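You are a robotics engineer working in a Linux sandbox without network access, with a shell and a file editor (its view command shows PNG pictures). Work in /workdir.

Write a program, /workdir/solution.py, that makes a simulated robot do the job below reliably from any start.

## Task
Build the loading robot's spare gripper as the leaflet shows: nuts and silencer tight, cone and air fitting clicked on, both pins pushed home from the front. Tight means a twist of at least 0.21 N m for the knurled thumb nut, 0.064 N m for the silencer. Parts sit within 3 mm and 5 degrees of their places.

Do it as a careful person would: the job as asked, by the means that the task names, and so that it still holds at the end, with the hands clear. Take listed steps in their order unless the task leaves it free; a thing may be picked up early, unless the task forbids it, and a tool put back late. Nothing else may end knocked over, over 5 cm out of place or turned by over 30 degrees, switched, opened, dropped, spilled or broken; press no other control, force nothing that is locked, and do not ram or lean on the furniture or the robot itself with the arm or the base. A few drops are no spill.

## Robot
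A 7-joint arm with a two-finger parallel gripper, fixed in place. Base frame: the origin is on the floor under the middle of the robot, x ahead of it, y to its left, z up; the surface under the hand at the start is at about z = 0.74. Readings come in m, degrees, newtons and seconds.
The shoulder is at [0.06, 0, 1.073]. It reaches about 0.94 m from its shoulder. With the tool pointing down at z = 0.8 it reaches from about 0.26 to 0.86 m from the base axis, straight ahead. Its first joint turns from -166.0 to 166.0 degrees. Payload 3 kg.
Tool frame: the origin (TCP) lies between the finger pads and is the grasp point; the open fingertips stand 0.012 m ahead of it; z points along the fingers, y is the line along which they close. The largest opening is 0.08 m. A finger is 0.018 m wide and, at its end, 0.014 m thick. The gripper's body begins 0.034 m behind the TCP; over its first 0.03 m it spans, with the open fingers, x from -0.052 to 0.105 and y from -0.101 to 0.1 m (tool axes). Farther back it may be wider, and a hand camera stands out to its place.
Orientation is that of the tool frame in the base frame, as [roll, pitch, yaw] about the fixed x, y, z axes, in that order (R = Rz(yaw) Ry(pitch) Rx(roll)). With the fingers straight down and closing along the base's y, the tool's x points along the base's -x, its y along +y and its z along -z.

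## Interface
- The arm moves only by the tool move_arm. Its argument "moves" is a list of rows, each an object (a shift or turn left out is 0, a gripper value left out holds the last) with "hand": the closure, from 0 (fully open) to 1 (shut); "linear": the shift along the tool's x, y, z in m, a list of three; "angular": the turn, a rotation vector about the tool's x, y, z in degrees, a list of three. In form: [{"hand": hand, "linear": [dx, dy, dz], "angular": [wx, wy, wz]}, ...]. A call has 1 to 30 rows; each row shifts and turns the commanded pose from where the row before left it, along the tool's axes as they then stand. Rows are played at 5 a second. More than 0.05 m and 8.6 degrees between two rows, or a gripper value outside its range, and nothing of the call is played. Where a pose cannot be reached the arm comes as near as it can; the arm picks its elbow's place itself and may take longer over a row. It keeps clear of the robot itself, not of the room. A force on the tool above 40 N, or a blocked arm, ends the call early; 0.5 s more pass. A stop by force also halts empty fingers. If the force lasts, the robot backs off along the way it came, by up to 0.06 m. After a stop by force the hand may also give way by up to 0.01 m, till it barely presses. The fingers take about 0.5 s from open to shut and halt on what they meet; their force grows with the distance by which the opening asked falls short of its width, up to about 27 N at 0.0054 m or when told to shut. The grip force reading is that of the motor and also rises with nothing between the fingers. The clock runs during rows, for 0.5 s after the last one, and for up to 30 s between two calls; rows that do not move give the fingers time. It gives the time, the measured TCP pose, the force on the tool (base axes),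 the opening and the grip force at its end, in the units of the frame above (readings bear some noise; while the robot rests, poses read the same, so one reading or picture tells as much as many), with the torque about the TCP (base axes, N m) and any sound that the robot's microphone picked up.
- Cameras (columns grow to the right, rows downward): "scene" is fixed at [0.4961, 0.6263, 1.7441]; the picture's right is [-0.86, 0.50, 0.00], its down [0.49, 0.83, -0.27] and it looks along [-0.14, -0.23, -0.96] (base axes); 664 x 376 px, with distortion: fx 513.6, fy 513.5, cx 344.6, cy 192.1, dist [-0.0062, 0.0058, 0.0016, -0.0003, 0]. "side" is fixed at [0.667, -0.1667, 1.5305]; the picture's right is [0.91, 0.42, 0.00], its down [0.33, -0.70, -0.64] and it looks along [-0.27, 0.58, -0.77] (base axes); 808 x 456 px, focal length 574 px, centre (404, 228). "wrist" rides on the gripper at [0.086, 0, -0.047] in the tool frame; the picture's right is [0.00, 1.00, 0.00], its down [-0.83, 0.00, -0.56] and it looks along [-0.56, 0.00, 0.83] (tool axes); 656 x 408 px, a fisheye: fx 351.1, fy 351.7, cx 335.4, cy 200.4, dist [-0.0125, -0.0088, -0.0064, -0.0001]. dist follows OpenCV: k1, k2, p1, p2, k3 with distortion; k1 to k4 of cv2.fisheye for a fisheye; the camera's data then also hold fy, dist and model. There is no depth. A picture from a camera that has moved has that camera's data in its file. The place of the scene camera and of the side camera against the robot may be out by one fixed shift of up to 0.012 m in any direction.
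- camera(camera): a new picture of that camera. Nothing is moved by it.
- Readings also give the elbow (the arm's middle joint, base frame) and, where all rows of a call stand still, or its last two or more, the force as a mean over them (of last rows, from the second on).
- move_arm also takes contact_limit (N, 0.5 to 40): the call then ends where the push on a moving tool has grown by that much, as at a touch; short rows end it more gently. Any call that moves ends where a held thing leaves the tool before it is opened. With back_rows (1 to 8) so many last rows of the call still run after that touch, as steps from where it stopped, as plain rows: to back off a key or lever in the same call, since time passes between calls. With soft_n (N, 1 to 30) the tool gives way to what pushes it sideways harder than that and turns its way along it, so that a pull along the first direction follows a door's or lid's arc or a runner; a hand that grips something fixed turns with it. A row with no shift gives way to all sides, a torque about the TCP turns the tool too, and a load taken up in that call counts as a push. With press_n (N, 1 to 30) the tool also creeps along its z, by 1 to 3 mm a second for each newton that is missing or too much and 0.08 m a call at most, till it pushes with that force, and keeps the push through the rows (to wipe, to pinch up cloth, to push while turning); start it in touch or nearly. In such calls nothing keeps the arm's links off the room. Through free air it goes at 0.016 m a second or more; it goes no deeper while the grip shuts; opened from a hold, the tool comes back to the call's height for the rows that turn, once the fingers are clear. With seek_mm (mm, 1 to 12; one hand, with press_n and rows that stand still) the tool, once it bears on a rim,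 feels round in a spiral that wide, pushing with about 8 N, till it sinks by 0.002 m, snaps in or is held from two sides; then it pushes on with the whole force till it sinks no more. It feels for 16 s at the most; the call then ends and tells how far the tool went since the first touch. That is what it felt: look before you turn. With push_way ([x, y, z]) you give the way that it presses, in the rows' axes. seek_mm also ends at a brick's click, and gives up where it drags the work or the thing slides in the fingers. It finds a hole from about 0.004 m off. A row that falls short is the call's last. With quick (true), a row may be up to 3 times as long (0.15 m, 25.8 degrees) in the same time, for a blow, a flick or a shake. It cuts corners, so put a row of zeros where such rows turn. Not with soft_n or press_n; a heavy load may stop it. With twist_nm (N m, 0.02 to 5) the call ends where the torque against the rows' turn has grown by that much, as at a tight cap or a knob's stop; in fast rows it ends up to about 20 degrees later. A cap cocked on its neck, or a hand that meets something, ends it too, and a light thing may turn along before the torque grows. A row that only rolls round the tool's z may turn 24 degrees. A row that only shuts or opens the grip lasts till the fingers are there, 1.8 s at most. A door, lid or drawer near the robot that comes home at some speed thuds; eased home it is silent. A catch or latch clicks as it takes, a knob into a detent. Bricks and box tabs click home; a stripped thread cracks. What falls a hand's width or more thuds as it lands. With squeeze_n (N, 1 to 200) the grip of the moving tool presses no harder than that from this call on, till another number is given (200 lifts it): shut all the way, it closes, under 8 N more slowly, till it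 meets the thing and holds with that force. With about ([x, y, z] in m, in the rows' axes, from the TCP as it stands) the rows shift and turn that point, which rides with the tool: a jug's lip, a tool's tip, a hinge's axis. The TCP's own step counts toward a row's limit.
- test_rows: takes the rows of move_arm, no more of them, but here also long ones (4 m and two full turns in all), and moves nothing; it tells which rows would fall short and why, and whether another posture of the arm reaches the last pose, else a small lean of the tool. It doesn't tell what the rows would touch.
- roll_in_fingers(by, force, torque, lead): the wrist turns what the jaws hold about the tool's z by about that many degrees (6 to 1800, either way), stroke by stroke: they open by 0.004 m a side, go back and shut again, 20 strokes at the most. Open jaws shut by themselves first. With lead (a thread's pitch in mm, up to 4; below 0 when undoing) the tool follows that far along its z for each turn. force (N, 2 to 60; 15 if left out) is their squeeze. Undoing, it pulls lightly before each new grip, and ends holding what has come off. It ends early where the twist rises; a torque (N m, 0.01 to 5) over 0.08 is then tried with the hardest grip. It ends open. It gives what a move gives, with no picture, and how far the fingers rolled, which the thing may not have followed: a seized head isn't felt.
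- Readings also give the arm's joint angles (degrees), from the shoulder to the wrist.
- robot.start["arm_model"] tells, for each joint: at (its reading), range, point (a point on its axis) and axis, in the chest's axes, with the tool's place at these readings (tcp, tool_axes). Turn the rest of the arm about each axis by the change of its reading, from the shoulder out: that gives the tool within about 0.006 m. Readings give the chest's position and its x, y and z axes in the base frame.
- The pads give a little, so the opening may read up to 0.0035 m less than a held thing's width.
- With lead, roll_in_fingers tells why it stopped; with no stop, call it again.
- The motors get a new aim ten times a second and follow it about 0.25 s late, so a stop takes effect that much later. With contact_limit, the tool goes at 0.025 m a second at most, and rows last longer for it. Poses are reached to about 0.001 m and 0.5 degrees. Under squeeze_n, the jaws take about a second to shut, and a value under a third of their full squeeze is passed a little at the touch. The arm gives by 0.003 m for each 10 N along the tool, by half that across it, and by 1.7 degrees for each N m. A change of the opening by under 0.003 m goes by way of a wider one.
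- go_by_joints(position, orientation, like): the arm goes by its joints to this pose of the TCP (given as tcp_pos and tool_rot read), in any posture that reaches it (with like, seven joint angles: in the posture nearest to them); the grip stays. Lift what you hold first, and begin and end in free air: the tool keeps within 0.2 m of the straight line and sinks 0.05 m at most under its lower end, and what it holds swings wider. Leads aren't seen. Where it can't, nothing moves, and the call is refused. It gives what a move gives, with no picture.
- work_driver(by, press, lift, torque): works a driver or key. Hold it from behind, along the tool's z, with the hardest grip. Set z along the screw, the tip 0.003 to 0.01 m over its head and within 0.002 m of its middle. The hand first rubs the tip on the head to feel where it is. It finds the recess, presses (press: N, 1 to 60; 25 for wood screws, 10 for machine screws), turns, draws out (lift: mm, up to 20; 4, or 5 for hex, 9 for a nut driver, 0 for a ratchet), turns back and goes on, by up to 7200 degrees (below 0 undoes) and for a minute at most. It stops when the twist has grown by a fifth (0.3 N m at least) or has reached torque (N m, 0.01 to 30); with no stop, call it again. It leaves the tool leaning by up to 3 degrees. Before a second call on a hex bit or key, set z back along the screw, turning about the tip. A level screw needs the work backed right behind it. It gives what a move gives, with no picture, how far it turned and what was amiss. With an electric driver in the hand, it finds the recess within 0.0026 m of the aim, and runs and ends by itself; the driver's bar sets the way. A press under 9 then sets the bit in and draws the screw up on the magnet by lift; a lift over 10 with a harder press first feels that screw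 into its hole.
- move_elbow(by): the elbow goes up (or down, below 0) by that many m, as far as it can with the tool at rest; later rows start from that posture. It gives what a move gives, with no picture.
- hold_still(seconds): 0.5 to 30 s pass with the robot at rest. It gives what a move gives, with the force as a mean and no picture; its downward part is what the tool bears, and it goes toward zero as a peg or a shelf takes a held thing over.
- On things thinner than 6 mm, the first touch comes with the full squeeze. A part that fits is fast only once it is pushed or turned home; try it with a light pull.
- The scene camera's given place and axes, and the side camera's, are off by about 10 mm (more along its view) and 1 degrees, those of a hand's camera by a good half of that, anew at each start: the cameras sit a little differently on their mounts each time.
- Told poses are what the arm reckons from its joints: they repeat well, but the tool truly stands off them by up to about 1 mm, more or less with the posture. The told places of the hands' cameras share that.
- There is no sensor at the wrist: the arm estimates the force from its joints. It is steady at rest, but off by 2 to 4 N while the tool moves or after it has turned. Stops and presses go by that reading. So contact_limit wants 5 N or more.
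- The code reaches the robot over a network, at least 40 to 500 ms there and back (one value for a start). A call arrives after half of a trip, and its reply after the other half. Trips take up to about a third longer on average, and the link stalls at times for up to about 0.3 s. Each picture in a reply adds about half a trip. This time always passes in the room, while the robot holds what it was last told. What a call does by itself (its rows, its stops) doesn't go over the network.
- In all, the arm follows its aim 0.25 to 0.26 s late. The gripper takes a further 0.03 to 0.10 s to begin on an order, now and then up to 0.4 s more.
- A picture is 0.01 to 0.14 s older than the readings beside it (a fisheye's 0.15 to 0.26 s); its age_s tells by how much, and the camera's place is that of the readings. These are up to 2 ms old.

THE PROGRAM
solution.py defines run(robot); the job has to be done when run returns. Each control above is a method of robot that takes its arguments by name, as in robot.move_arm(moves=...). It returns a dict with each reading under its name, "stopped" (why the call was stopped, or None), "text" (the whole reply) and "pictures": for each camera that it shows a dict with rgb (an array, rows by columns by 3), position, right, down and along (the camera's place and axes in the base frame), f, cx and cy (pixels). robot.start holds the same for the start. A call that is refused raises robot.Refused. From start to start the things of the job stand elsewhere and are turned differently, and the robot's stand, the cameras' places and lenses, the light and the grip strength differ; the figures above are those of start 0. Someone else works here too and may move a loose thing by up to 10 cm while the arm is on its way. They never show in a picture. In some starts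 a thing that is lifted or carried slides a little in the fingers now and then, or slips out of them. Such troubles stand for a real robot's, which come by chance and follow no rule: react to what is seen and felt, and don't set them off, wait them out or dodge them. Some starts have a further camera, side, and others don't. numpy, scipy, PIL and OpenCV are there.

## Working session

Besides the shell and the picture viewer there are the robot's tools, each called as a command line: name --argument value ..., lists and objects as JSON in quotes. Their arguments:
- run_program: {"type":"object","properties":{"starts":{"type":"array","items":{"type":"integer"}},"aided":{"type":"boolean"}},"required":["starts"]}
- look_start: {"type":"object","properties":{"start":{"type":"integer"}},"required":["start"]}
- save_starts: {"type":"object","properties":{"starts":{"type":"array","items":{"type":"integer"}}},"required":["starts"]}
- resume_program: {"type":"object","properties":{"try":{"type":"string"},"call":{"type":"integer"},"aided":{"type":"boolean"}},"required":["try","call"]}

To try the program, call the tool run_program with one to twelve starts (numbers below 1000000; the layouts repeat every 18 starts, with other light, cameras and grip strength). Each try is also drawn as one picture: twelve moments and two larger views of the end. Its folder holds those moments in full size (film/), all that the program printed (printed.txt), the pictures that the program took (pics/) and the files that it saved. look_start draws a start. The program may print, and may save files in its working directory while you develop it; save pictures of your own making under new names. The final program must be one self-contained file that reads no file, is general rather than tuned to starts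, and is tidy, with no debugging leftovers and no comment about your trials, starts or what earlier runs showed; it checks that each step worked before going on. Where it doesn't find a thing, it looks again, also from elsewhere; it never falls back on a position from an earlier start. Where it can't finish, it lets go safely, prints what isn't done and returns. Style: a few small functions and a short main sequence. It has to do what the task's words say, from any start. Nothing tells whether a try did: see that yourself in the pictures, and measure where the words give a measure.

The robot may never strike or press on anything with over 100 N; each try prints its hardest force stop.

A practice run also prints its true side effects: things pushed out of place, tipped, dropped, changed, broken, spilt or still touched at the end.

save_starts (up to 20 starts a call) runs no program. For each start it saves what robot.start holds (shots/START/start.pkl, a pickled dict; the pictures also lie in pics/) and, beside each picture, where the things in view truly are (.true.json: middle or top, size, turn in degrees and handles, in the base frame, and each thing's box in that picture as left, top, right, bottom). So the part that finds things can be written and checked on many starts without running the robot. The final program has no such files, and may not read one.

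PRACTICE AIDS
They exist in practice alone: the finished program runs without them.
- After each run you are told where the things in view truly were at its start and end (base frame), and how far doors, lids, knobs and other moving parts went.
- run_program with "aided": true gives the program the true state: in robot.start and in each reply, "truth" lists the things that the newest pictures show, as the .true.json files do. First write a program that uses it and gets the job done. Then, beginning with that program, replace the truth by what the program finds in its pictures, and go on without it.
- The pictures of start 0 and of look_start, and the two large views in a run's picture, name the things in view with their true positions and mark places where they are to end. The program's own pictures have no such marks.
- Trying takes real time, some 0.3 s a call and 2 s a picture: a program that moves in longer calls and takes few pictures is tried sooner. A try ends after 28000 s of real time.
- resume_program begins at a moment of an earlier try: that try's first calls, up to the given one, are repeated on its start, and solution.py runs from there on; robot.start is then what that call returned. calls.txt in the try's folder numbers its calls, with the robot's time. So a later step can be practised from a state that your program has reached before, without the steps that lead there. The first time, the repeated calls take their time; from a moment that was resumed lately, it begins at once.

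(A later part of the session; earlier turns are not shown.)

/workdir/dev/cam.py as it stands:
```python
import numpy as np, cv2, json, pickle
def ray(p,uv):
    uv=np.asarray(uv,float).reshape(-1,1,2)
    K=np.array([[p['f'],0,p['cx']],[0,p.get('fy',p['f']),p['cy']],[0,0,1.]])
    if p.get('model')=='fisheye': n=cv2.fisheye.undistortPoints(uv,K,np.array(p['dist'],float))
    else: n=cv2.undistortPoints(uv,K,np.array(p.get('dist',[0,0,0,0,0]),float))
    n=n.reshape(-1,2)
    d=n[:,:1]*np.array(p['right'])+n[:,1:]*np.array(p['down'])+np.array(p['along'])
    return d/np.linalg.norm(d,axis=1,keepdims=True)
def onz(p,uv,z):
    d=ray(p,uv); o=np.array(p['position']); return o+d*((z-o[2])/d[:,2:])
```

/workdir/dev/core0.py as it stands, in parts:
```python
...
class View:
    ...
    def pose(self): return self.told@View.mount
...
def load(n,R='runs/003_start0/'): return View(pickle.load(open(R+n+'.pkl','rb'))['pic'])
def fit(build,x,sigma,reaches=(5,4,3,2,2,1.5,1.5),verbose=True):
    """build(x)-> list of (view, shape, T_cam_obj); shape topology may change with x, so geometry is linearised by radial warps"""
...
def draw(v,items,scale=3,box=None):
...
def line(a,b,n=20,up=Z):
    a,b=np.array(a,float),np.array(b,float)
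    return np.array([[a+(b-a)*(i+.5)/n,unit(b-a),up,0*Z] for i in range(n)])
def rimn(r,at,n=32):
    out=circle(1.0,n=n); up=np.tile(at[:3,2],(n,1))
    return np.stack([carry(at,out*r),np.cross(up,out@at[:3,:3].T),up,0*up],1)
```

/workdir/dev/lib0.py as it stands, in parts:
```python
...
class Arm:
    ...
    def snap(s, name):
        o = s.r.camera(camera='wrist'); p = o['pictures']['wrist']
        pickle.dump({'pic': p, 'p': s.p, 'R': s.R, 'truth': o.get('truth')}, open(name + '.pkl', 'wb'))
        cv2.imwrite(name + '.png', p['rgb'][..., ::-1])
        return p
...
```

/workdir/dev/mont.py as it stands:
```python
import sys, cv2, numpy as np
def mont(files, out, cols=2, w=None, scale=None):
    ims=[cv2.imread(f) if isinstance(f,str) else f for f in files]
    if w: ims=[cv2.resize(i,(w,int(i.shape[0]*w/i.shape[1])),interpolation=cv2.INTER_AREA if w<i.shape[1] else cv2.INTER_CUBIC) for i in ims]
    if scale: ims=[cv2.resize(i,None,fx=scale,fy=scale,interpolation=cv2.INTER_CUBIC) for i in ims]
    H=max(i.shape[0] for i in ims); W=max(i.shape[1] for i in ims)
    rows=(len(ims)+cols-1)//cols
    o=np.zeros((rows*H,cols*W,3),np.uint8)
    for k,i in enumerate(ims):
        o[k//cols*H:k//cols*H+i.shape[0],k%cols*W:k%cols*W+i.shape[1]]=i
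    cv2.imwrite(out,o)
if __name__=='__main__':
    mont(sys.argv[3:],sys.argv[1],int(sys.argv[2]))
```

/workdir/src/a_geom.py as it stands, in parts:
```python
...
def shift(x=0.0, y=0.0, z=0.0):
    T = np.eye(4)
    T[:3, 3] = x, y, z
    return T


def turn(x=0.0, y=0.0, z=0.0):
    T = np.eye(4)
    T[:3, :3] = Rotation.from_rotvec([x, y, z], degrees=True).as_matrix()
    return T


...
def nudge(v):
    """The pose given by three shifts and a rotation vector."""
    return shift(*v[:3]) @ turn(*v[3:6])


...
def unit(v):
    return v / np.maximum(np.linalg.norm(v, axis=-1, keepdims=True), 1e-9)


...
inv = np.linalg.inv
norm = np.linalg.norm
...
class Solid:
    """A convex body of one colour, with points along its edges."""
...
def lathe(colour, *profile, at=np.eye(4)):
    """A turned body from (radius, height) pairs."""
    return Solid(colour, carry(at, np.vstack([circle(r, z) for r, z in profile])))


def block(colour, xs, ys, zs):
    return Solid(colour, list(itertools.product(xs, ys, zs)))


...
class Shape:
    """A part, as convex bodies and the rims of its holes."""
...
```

```bash
cd /workdir && cat > dev/meas2.py <<'E'
import sys; sys.path.insert(0,'dev')
import core0
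from core0 import *
from mont import mont
M=nudge(np.load('dev/cal0.npy')[4:10])
class Topo: cache={}; k=0
class MSolid(Solid):
    def __init__(s,colour,corners):
        s.colour,s.corners=colour,np.asarray(corners,float); Topo.k+=1
        if Topo.k not in Topo.cache:
            hull=ConvexHull(s.corners); N=hull.equations[:,:3]; rows=[]
            for f,k in itertools.product(range(len(N)),range(3)):
                g=hull.neighbors[f,k]
                if g>f and N[f]@N[g]<0.9999:
                    a,b=np.delete(hull.simplices[f],k); n=max(1,round(norm(s.corners[b]-s.corners[a])/1.2))
                    rows+=[np.r_[a,b,(i+.5)/n,N[f],N[g]] for i in range(n)]
            Topo.cache[Topo.k]=(np.array(rows),np.unique(hull.equations.round(5),axis=0))
        r,s.planes=Topo.cache[Topo.k]; a,b=s.corners[r[:,0].astype(int)],s.corners[r[:,1].astype(int)]
        s.edges=np.stack([a+(b-a)*r[:,2:3],unit(b-a),r[:,3:6],r[:,6:9]],1)
core0.Solid=MSolid
def measure(views,make,pose,par,reaches=(6,4,3,3,2,2,1.5),box=480,scale=3,ps=(3,3,.7,0.01,0.01,3),fixed=()):
    V=[load(v) for v in views]; names=list(par); x=np.r_[np.zeros(6),[par[k] for k in names]]; x0=x.copy()
    def build(x):
        Topo.k=0; s=make(**dict(zip(names,x[6:]))); return [(v,s,inv(v.told@M)@pose@nudge(x)) for v in V]
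    for r in reaches:
        Topo.cache={}
        x,sd=fit(build,x,list(ps)+[1.5]*len(names),reaches=(r,),verbose=False)
    print(views,(pose@nudge(x))[:3,3].round(1),x[3:6].round(1),' '.join(f'{n}={a:.1f}'+('?' if b>.4 else '') for n,a,b in zip(names,x[6:],sd[6:])))
    Topo.cache={}
    return [draw(v,[(s,T)],scale,box) for v,s,T in build(x)]
at=lambda x,y,yaw=0,z=740:shift(x,y,z)@turn(z=yaw)
out=[]
if sys.argv[1]=='1':
    B=shift(375.24,347.24,771.83)@turn(z=-44.84)@shift(0,54)
    def base(br,bh,bc,by,sx,sy,sr,sh,tr,th,lx,ly0,ly1,lz):
        S=[block('g',(-96,96),(-72,36),(lz,0)),block('g',(-lx,lx),(ly0,ly1),(-32,lz)),lathe('g',(br,0),(br,bh-bc),(br-bc,bh),at=shift(0,by))]
        for s in(-1,1): S+=[lathe('g',(sr,0),(sr,sh),at=shift(s*sx,sy)),lathe('g',(tr,sh),(tr,th-1.5),(tr-1.5,th),at=shift(s*sx,sy))]
        return Shape(S,[rimn(r,shift(s*60,-54)) for s in(-1,1) for r in (4.3,9.1,12)])
    out+=measure([f'base{i}' for i in range(6)],base,B,dict(br=18,bh=15,bc=1.5,by=0,sx=78,sy=0,sr=6,sh=66,tr=4,th=90,lx=112,ly0=-80,ly1=48,lz=-24),reaches=(3,3,2,2,1.5),box=None,scale=1.5,ps=(.2,.2,.2,.01,.01,.1))[:4]
    mont(out,'dev/m1.png',2); out=[]
    def head(L,W,t,a,b,h,hx,hr,cr,pz,pr,px,sa,sb,sy):
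        S=[block('o',(-L,L),(-W,W),(0,t)),block('o',(a,b),(-W,W),(0,h)),block('o',(-b,-a),(-W,W),(0,h))]
        R=[rimn(hr,shift(s*hx,0,t)) for s in(-1,1)]+[rimn(cr,shift(0,0,t))]+[rimn(pr,shift(s*px,-W,pz)@turn(90)) for s in(-1,1)]
        for s in(-1,1): R+=[line((s*sa,-sy,h),(s*sa,sy,h),10),line((s*sb,-sy,h),(s*sb,sy,h),10),line((s*sa,sy,h),(s*sb,sy,h),6),line((s*sa,-sy,h),(s*sb,-sy,h),6)]
        return Shape(S,R)
    out+=measure(['head0','head1','head2'],head,at(297,286,-42),dict(L=96,W=22,t=14,a=18,b=43,h=36,hx=78,hr=4.5,cr=9,pz=25,pr=3.7,px=30.5,sa=24,sb=37,sy=13),box=None,scale=1.5)
    mont(out,'dev/m2.png',2)
E
python3 dev/meas2.py 1
```

```text
['base0', 'base1', 'base2', 'base3', 'base4', 'base5'] [413.2 385.5 771.9] [ 0.  -0.1 -0. ] br=18.4 bh=17.5? bc=3.2? by=0.2 sx=80.1 sy=0.2 sr=6.9 sh=67.3 tr=3.9 th=90.3 lx=113.6 ly0=-79.4 ly1=48.4 lz=-22.4
['head0', 'head1', 'head2'] [297.  285.7 740.4] [ 0.  -0.  -0.3] L=96.4 W=22.1 t=13.3 a=18.5 b=43.7 h=35.7 hx=80.4 hr=4.7 cr=9.4 pz=24.8 pr=3.6 px=31.0 sa=24.4 sb=36.8 sy=12.5
```

```bash
cd /workdir && cat >> dev/meas2.py <<'E'
if sys.argv[1]=='2':
    out+=measure(['collar','nut'],lambda R,r,h:Shape([lathe('k',(R,0),(R,h))],[rimn(r,shift(0,0,h))]),at(194,629),dict(R=25.5,r=18.7,h=8))[:1]
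    out+=measure(['barrel','piston','base0','base1'],lambda R,r,h:Shape([lathe('k',(R,0),(R,h))],[rimn(r,shift(0,0,h))]),at(245,490),dict(R=23.5,r=19,h=58),box=600,scale=2.5)[:1]
    out+=measure(['nut','piston','collar'][:2],lambda R,r,h,n,k:Shape([lathe('k',(R,k),(R,h)),lathe('k',(n,0),(n,k))],[rimn(r,shift(0,0,h))]),at(148,546),dict(R=14.5,r=4.4,h=21,n=10,k=7))[:1]
    out+=measure(['base0','base1','base2','piston'],lambda R,r,h,n,k:Shape([lathe('k',(R,k),(R,h)),lathe('k',(n,0),(n,k))],[rimn(r,shift(0,0,h))]),at(335,540),dict(R=12.5,r=6.5,h=38,n=9,k=12),scale=4)[2:3]
    out+=measure(['cone','base0','base1'],lambda R,k,r,h:Shape([lathe('k',(R,0),(R,k),(r,h))]),at(317,615),dict(R=12.5,k=15,r=4,h=28))[:1]
    out+=measure(['spring','cone','base0'],lambda R,h:Shape([lathe('k',(R,0),(R,h))]),at(294,675),dict(R=10.2,h=32))[:1]
    out+=measure(['piston','base0','base1','head0','head1','base3'],lambda R,k,r,h:Shape([lathe('k',(R,0),(R,k)),lathe('k',(r,k),(r,h-2),(r-2,h))]),at(196,409),dict(R=18,k=10,r=5.5,h=112),box=600,scale=2.5)[:1]
    out+=measure(['pad0','pad1','base0'],lambda a,b,h:Shape([block('k',(-a,a),(-b,b),(0,h))]),at(557,229,-160),dict(a=8.5,b=20.5,h=34))[1:2]
    def jaw(a,b,k,h,c,d,e,pz,pr,c2):
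        return Shape([Solid('g',[(x,y,z) for x in(-a,a) for y in(-b,b) for z in(k,h-e)]+[(x,y,h) for x in(-a+e,a-e) for y in(-b+e,b-e)]),Solid('g',[(x,y,z) for x in(-c,c) for y in(-d,d) for z in(c2,k)]+[(x,y,0) for x in(-c+c2,c-c2) for y in(-d,d)])],[rimn(pr,shift(0,s*d,pz)@turn(-90*s),20) for s in(-1,1)])
    out+=measure(['jaw0','jaw1','base1','base4','base5'],jaw,at(530,470,-171),dict(a=4.5,b=16,k=23,h=85,c=5.8,d=11.5,e=1.5,pz=11,pr=3.6,c2=1.5),box=600,scale=3)[:2]
    def pin(R,r,a,b,c,t): return Shape([lathe('r',(R,a),(R,b),at=turn(-90)),lathe('g',(r,b),(r,c-t),(1,c),at=turn(-90))])
    out+=measure(['pin0','pin1','pin2'],pin,at(459,163,-45,756)@turn(-5),dict(R=8,r=3,a=-37,b=-9,c=37,t=4),ps=(3,.1,2,5,.01,3),box=600,scale=2.5)[2:]
    def fit_(r0,z1,r1,z2,r2,z3,r3,h,rh): return Shape([lathe('y',(r1,z1),(r1,z2)),lathe('k',(r2,z2),(r2,z3)),lathe('b',(r3,z3),(r3,h))],[rimn(rh,shift(0,0,h),16)])
    out+=measure(['rack1','rack0','pin1','pin2','pad1'],fit_,at(679,226,0,747),dict(r0=4,z1=8,r1=7.5,z2=15,r2=7,z3=31,r3=8.3,h=36,rh=3),scale=4)[:1]
    def sil(z1,r1,z2,r2,r3,h): return Shape([lathe('y',(r1,z1),(r1,z2)),lathe('k',(r2,z2),(r3,h))])
    out+=measure(['rack1','rack0','pin2'],sil,at(711,194,0,747),dict(z1=8,r1=8,z2=20,r2=7,r3=5,h=39),scale=4,reaches=(10,8,6,4,3,2,2))[:1]
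    mont(out,'dev/m1.png',5,w=400)
E
python3 dev/meas2.py 2
```

```text
['collar', 'nut'] [193.6 628.1 741.1] [-0.  -0.   1.4] R=25.3 r=19.0 h=7.1
['barrel', 'piston', 'base0', 'base1'] [243.9 489.9 740.2] [ 0.  -0.   3.9] R=23.4 r=19.0 h=58.2
['nut', 'piston'] [147.5 546.6 739.8] [0.  0.  4.8] R=14.4 r=4.3 h=20.5 n=9.0? k=7.2?
['base0', 'base1', 'base2', 'piston'] [334.3 540.5 740.1] [ 0.  -0.  -0.4] R=12.3 r=6.0 h=37.1 n=8.8 k=11.8
['cone', 'base0', 'base1'] [316.  616.1 739. ] [-0. -0.  2.] R=12.6 k=18.0 r=5.3? h=27.9?
['spring', 'cone', 'base0'] [293.4 674.6 741.3] [-0.  -0.  -6.7] R=10.3 h=30.0
['piston', 'base0', 'base1', 'head0', 'head1', 'base3'] [195.1 408.2 741.4] [0.  0.  0.6] R=18.5 k=12.8 r=5.8 h=111.1
['pad0', 'pad1', 'base0'] [557.2 229.3 739.8] [ 0. -0.  0.] a=8.4 b=20.4 h=33.8
['jaw0', 'jaw1', 'base1', 'base4', 'base5'] [529.2 470.4 741.3] [-0.   0.   0.5] a=4.0 b=15.8 k=20.0 h=84.2? c=5.9 d=11.5 e=2.0 pz=9.5 pr=3.5 c2=0.1?
['pin0', 'pin1', 'pin2'] [458.8 163.2 755.7] [ 3.5 -0.  -0.1] R=7.7 r=2.5 a=-36.6 b=-10.1 c=37.9 t=4.9?
['rack1', 'rack0', 'pin1', 'pin2', 'pad1'] [678.6 226.8 747.2] [ 0.  -0.   1.1] r0=4.0? z1=8.8? r1=7.9 z2=15.2? r2=7.4 z3=31.2? r3=8.5 h=35.6? rh=2.8
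['rack1', 'rack0', 'pin2'] [714.2 191.3 747.1] [0.  0.  3.6] z1=8.9? r1=8.5 z2=20.8? r2=7.4 r3=5.9 h=37.6?
```

View /workdir/dev/m1.png

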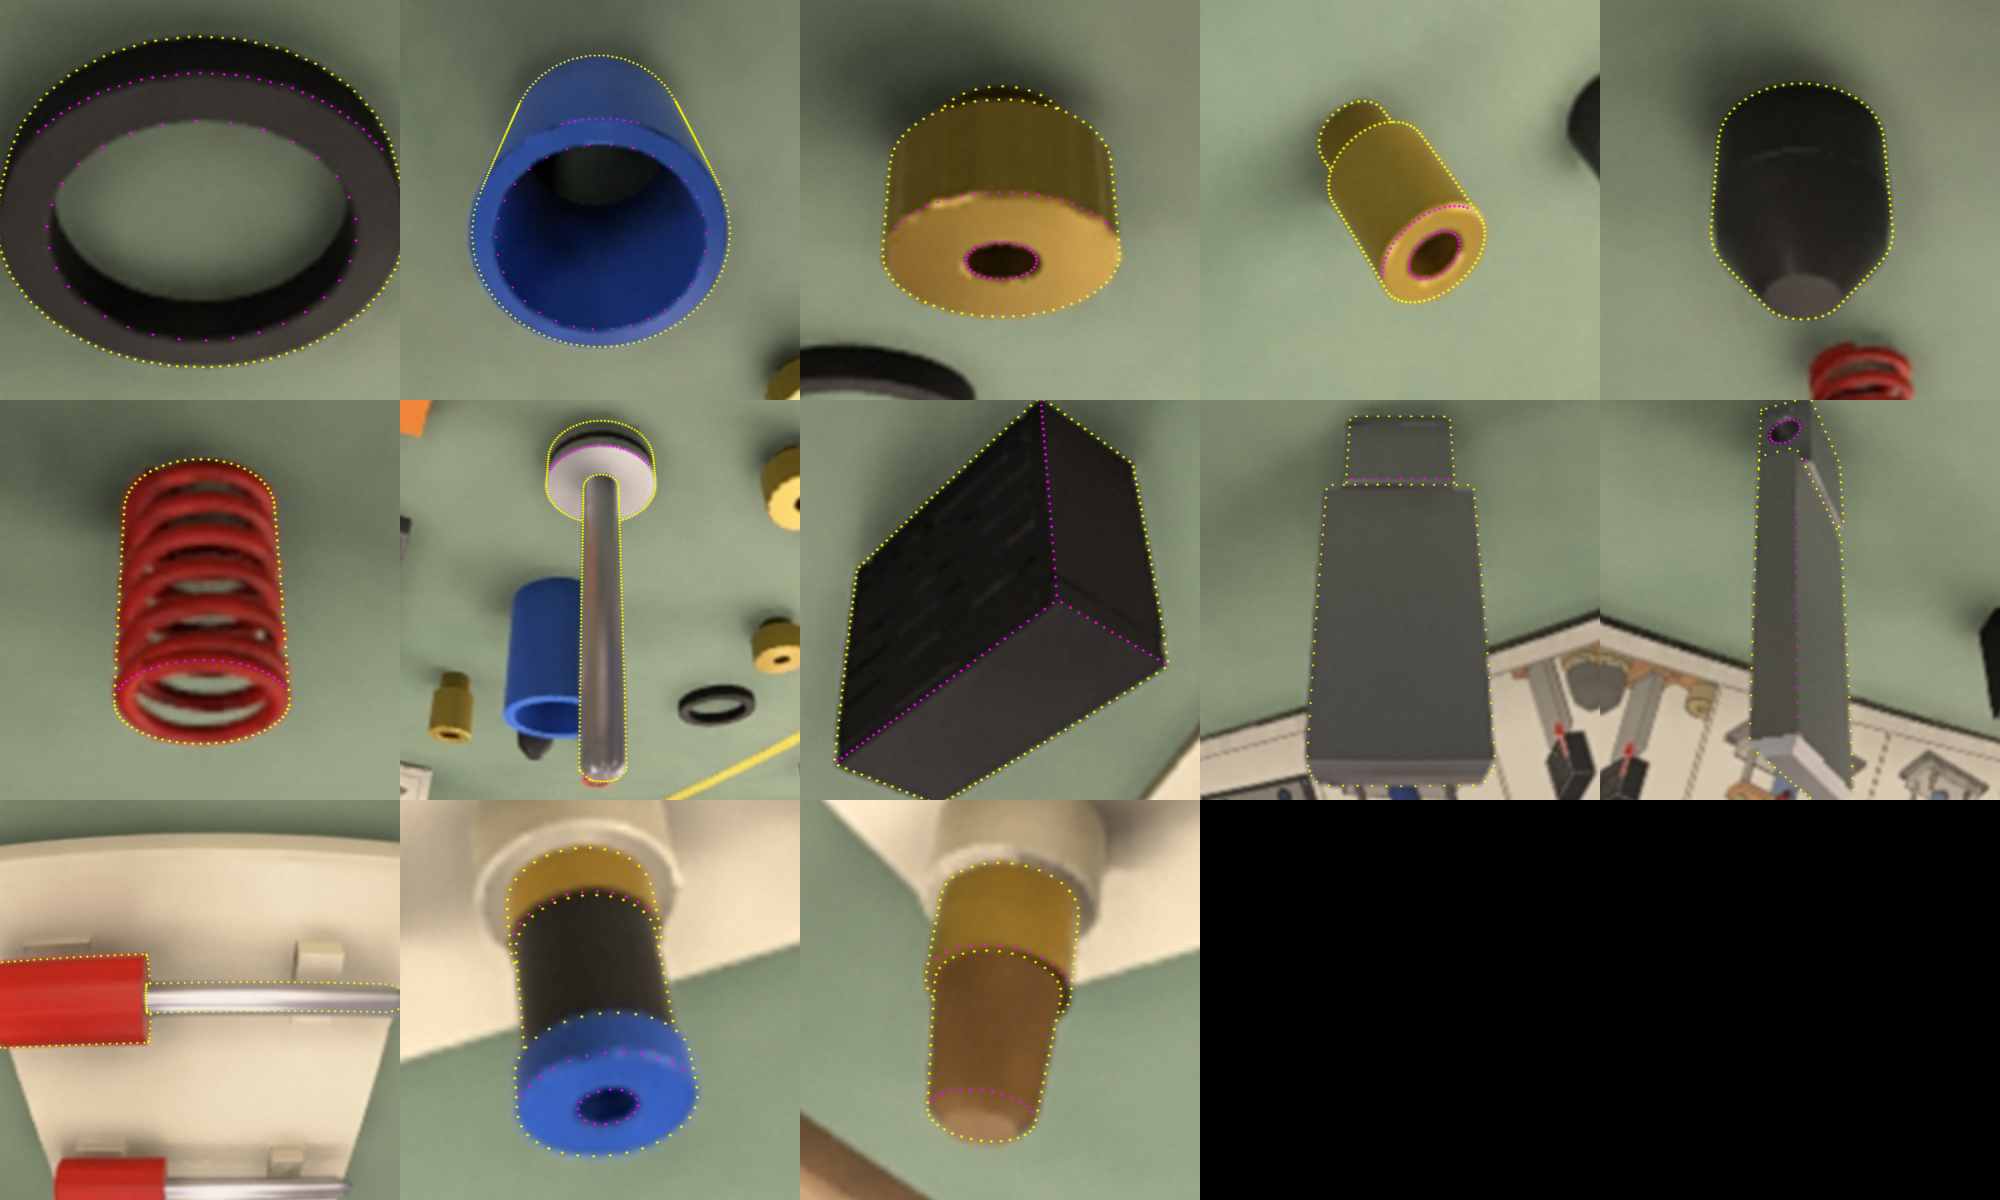

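```bash
cd /workdir
cat > dev/lay.py <<'E'
import sys; sys.path.insert(0,'dev')
from cam import *
from mont import mont
out=[]
for i in range(18):
    s=pickle.load(open(f'shots/{i}/start.pkl','rb')); p=s['pictures']['scene']
    T={(t['name'],tuple(t['centre'])):t for c in ('scene','side','wrist') for t in json.load(open(f'shots/{i}/pics/000_{c}.true.json'))['things']}.values()
    pins=[t for t in T if t['name']=='lock pin' and t['tilt']==5]
    C=np.array([t['centre'] for t in T])
    look=onz(p,[(p['cx'],p['cy'])],0.74)[0]
    yaw=np.radians(pins[0]['yaw']); ex=np.array([np.cos(yaw),np.sin(yaw),0]); ey=np.cross([0,0,1],ex)
    U,V=np.meshgrid(np.arange(-550,550,2.2)/1000,np.arange(800,150,-2.2)/1000)
    o=ex*(look@ex)+[0,0,.745]
    W=o+U[...,None]*ex+V[...,None]*ey-p['position']
    x=p['cx']+p['f']*(W@p['right'])/(W@p['along']); y=p['cy']+p['f']*(W@p['down'])/(W@p['along'])
    im=cv2.remap(p['rgb'][...,::-1],x.astype('f'),y.astype('f'),cv2.INTER_CUBIC); cv2.putText(im,str(i),(5,25),0,.9,(0,0,255),2); out.append(im)
    print(i,'yaw',pins[0]['yaw'],'look',(look@ex).round(3),(look@ey).round(3),'x',(C@ex).min().round(3),(C@ex).max().round(3),'y',(C@ey).min().round(3),(C@ey).max().round(3),'pin',[(np.round(np.array(t['centre'])@ex,3),np.round(np.array(t['centre'])@ey,3)) for t in pins][:1])
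mont(out,'dev/m1.png',4)
E
python3 dev/lay.py | sed 's/np.float64//g'
```

```text
0 yaw -45.0 look -0.021 0.523 x -0.308 0.32 y 0.397 0.731 pin [((0.209), (0.44))]
1 yaw -135.0 look -0.161 0.346 x -0.549 0.17 y 0.378 0.74 pin [((0.059), (0.44))]
2 yaw -45.0 look -0.128 0.524 x -0.449 0.32 y 0.422 0.774 pin [((0.169), (0.49))]
3 yaw -45.0 look -0.096 0.442 x -0.401 0.315 y 0.373 0.764 pin [((0.209), (0.39))]
4 yaw -90.0 look -0.251 0.562 x -0.551 0.253 y 0.473 0.782 pin [((0.06), (0.49))]
5 yaw -45.0 look -0.151 0.606 x -0.45 0.27 y 0.481 0.829 pin [((0.159), (0.54))]
6 yaw -45.0 look -0.075 0.564 x -0.45 0.252 y 0.46 0.729 pin [((0.11), (0.49))]
7 yaw -45.0 look -0.239 0.534 x -0.528 0.168 y 0.399 0.699 pin [((0.059), (0.44))]
8 yaw -90.0 look -0.225 0.41 x -0.528 0.224 y 0.351 0.693 pin [((0.059), (0.44))]
9 yaw -45.0 look -0.002 0.428 x -0.392 0.341 y 0.366 0.754 pin [((0.16), (0.44))]
10 yaw -90.0 look -0.156 0.371 x -0.503 0.182 y 0.317 0.662 pin [((0.059), (0.39))]
11 yaw -90.0 look -0.195 0.419 x -0.429 0.348 y 0.359 0.733 pin [((0.159), (0.39))]
12 yaw -45.0 look -0.143 0.436 x -0.433 0.22 y 0.402 0.728 pin [((0.17), (0.44))]
13 yaw -45.0 look -0.021 0.453 x -0.43 0.313 y 0.366 0.756 pin [((0.16), (0.44))]
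14 yaw -135.0 look -0.029 0.44 x -0.361 0.37 y 0.27 0.616 pin [((0.319), (0.34))]
15 yaw -45.0 look -0.109 0.492 x -0.375 0.315 y 0.39 0.772 pin [((0.219), (0.44))]
16 yaw -90.0 look -0.019 0.62 x -0.368 0.37 y 0.503 0.81 pin [((0.26), (0.54))]
17 yaw -45.0 look 0.059 0.546 x -0.315 0.359 y 0.368 0.721 pin [((0.209), (0.44))]
```

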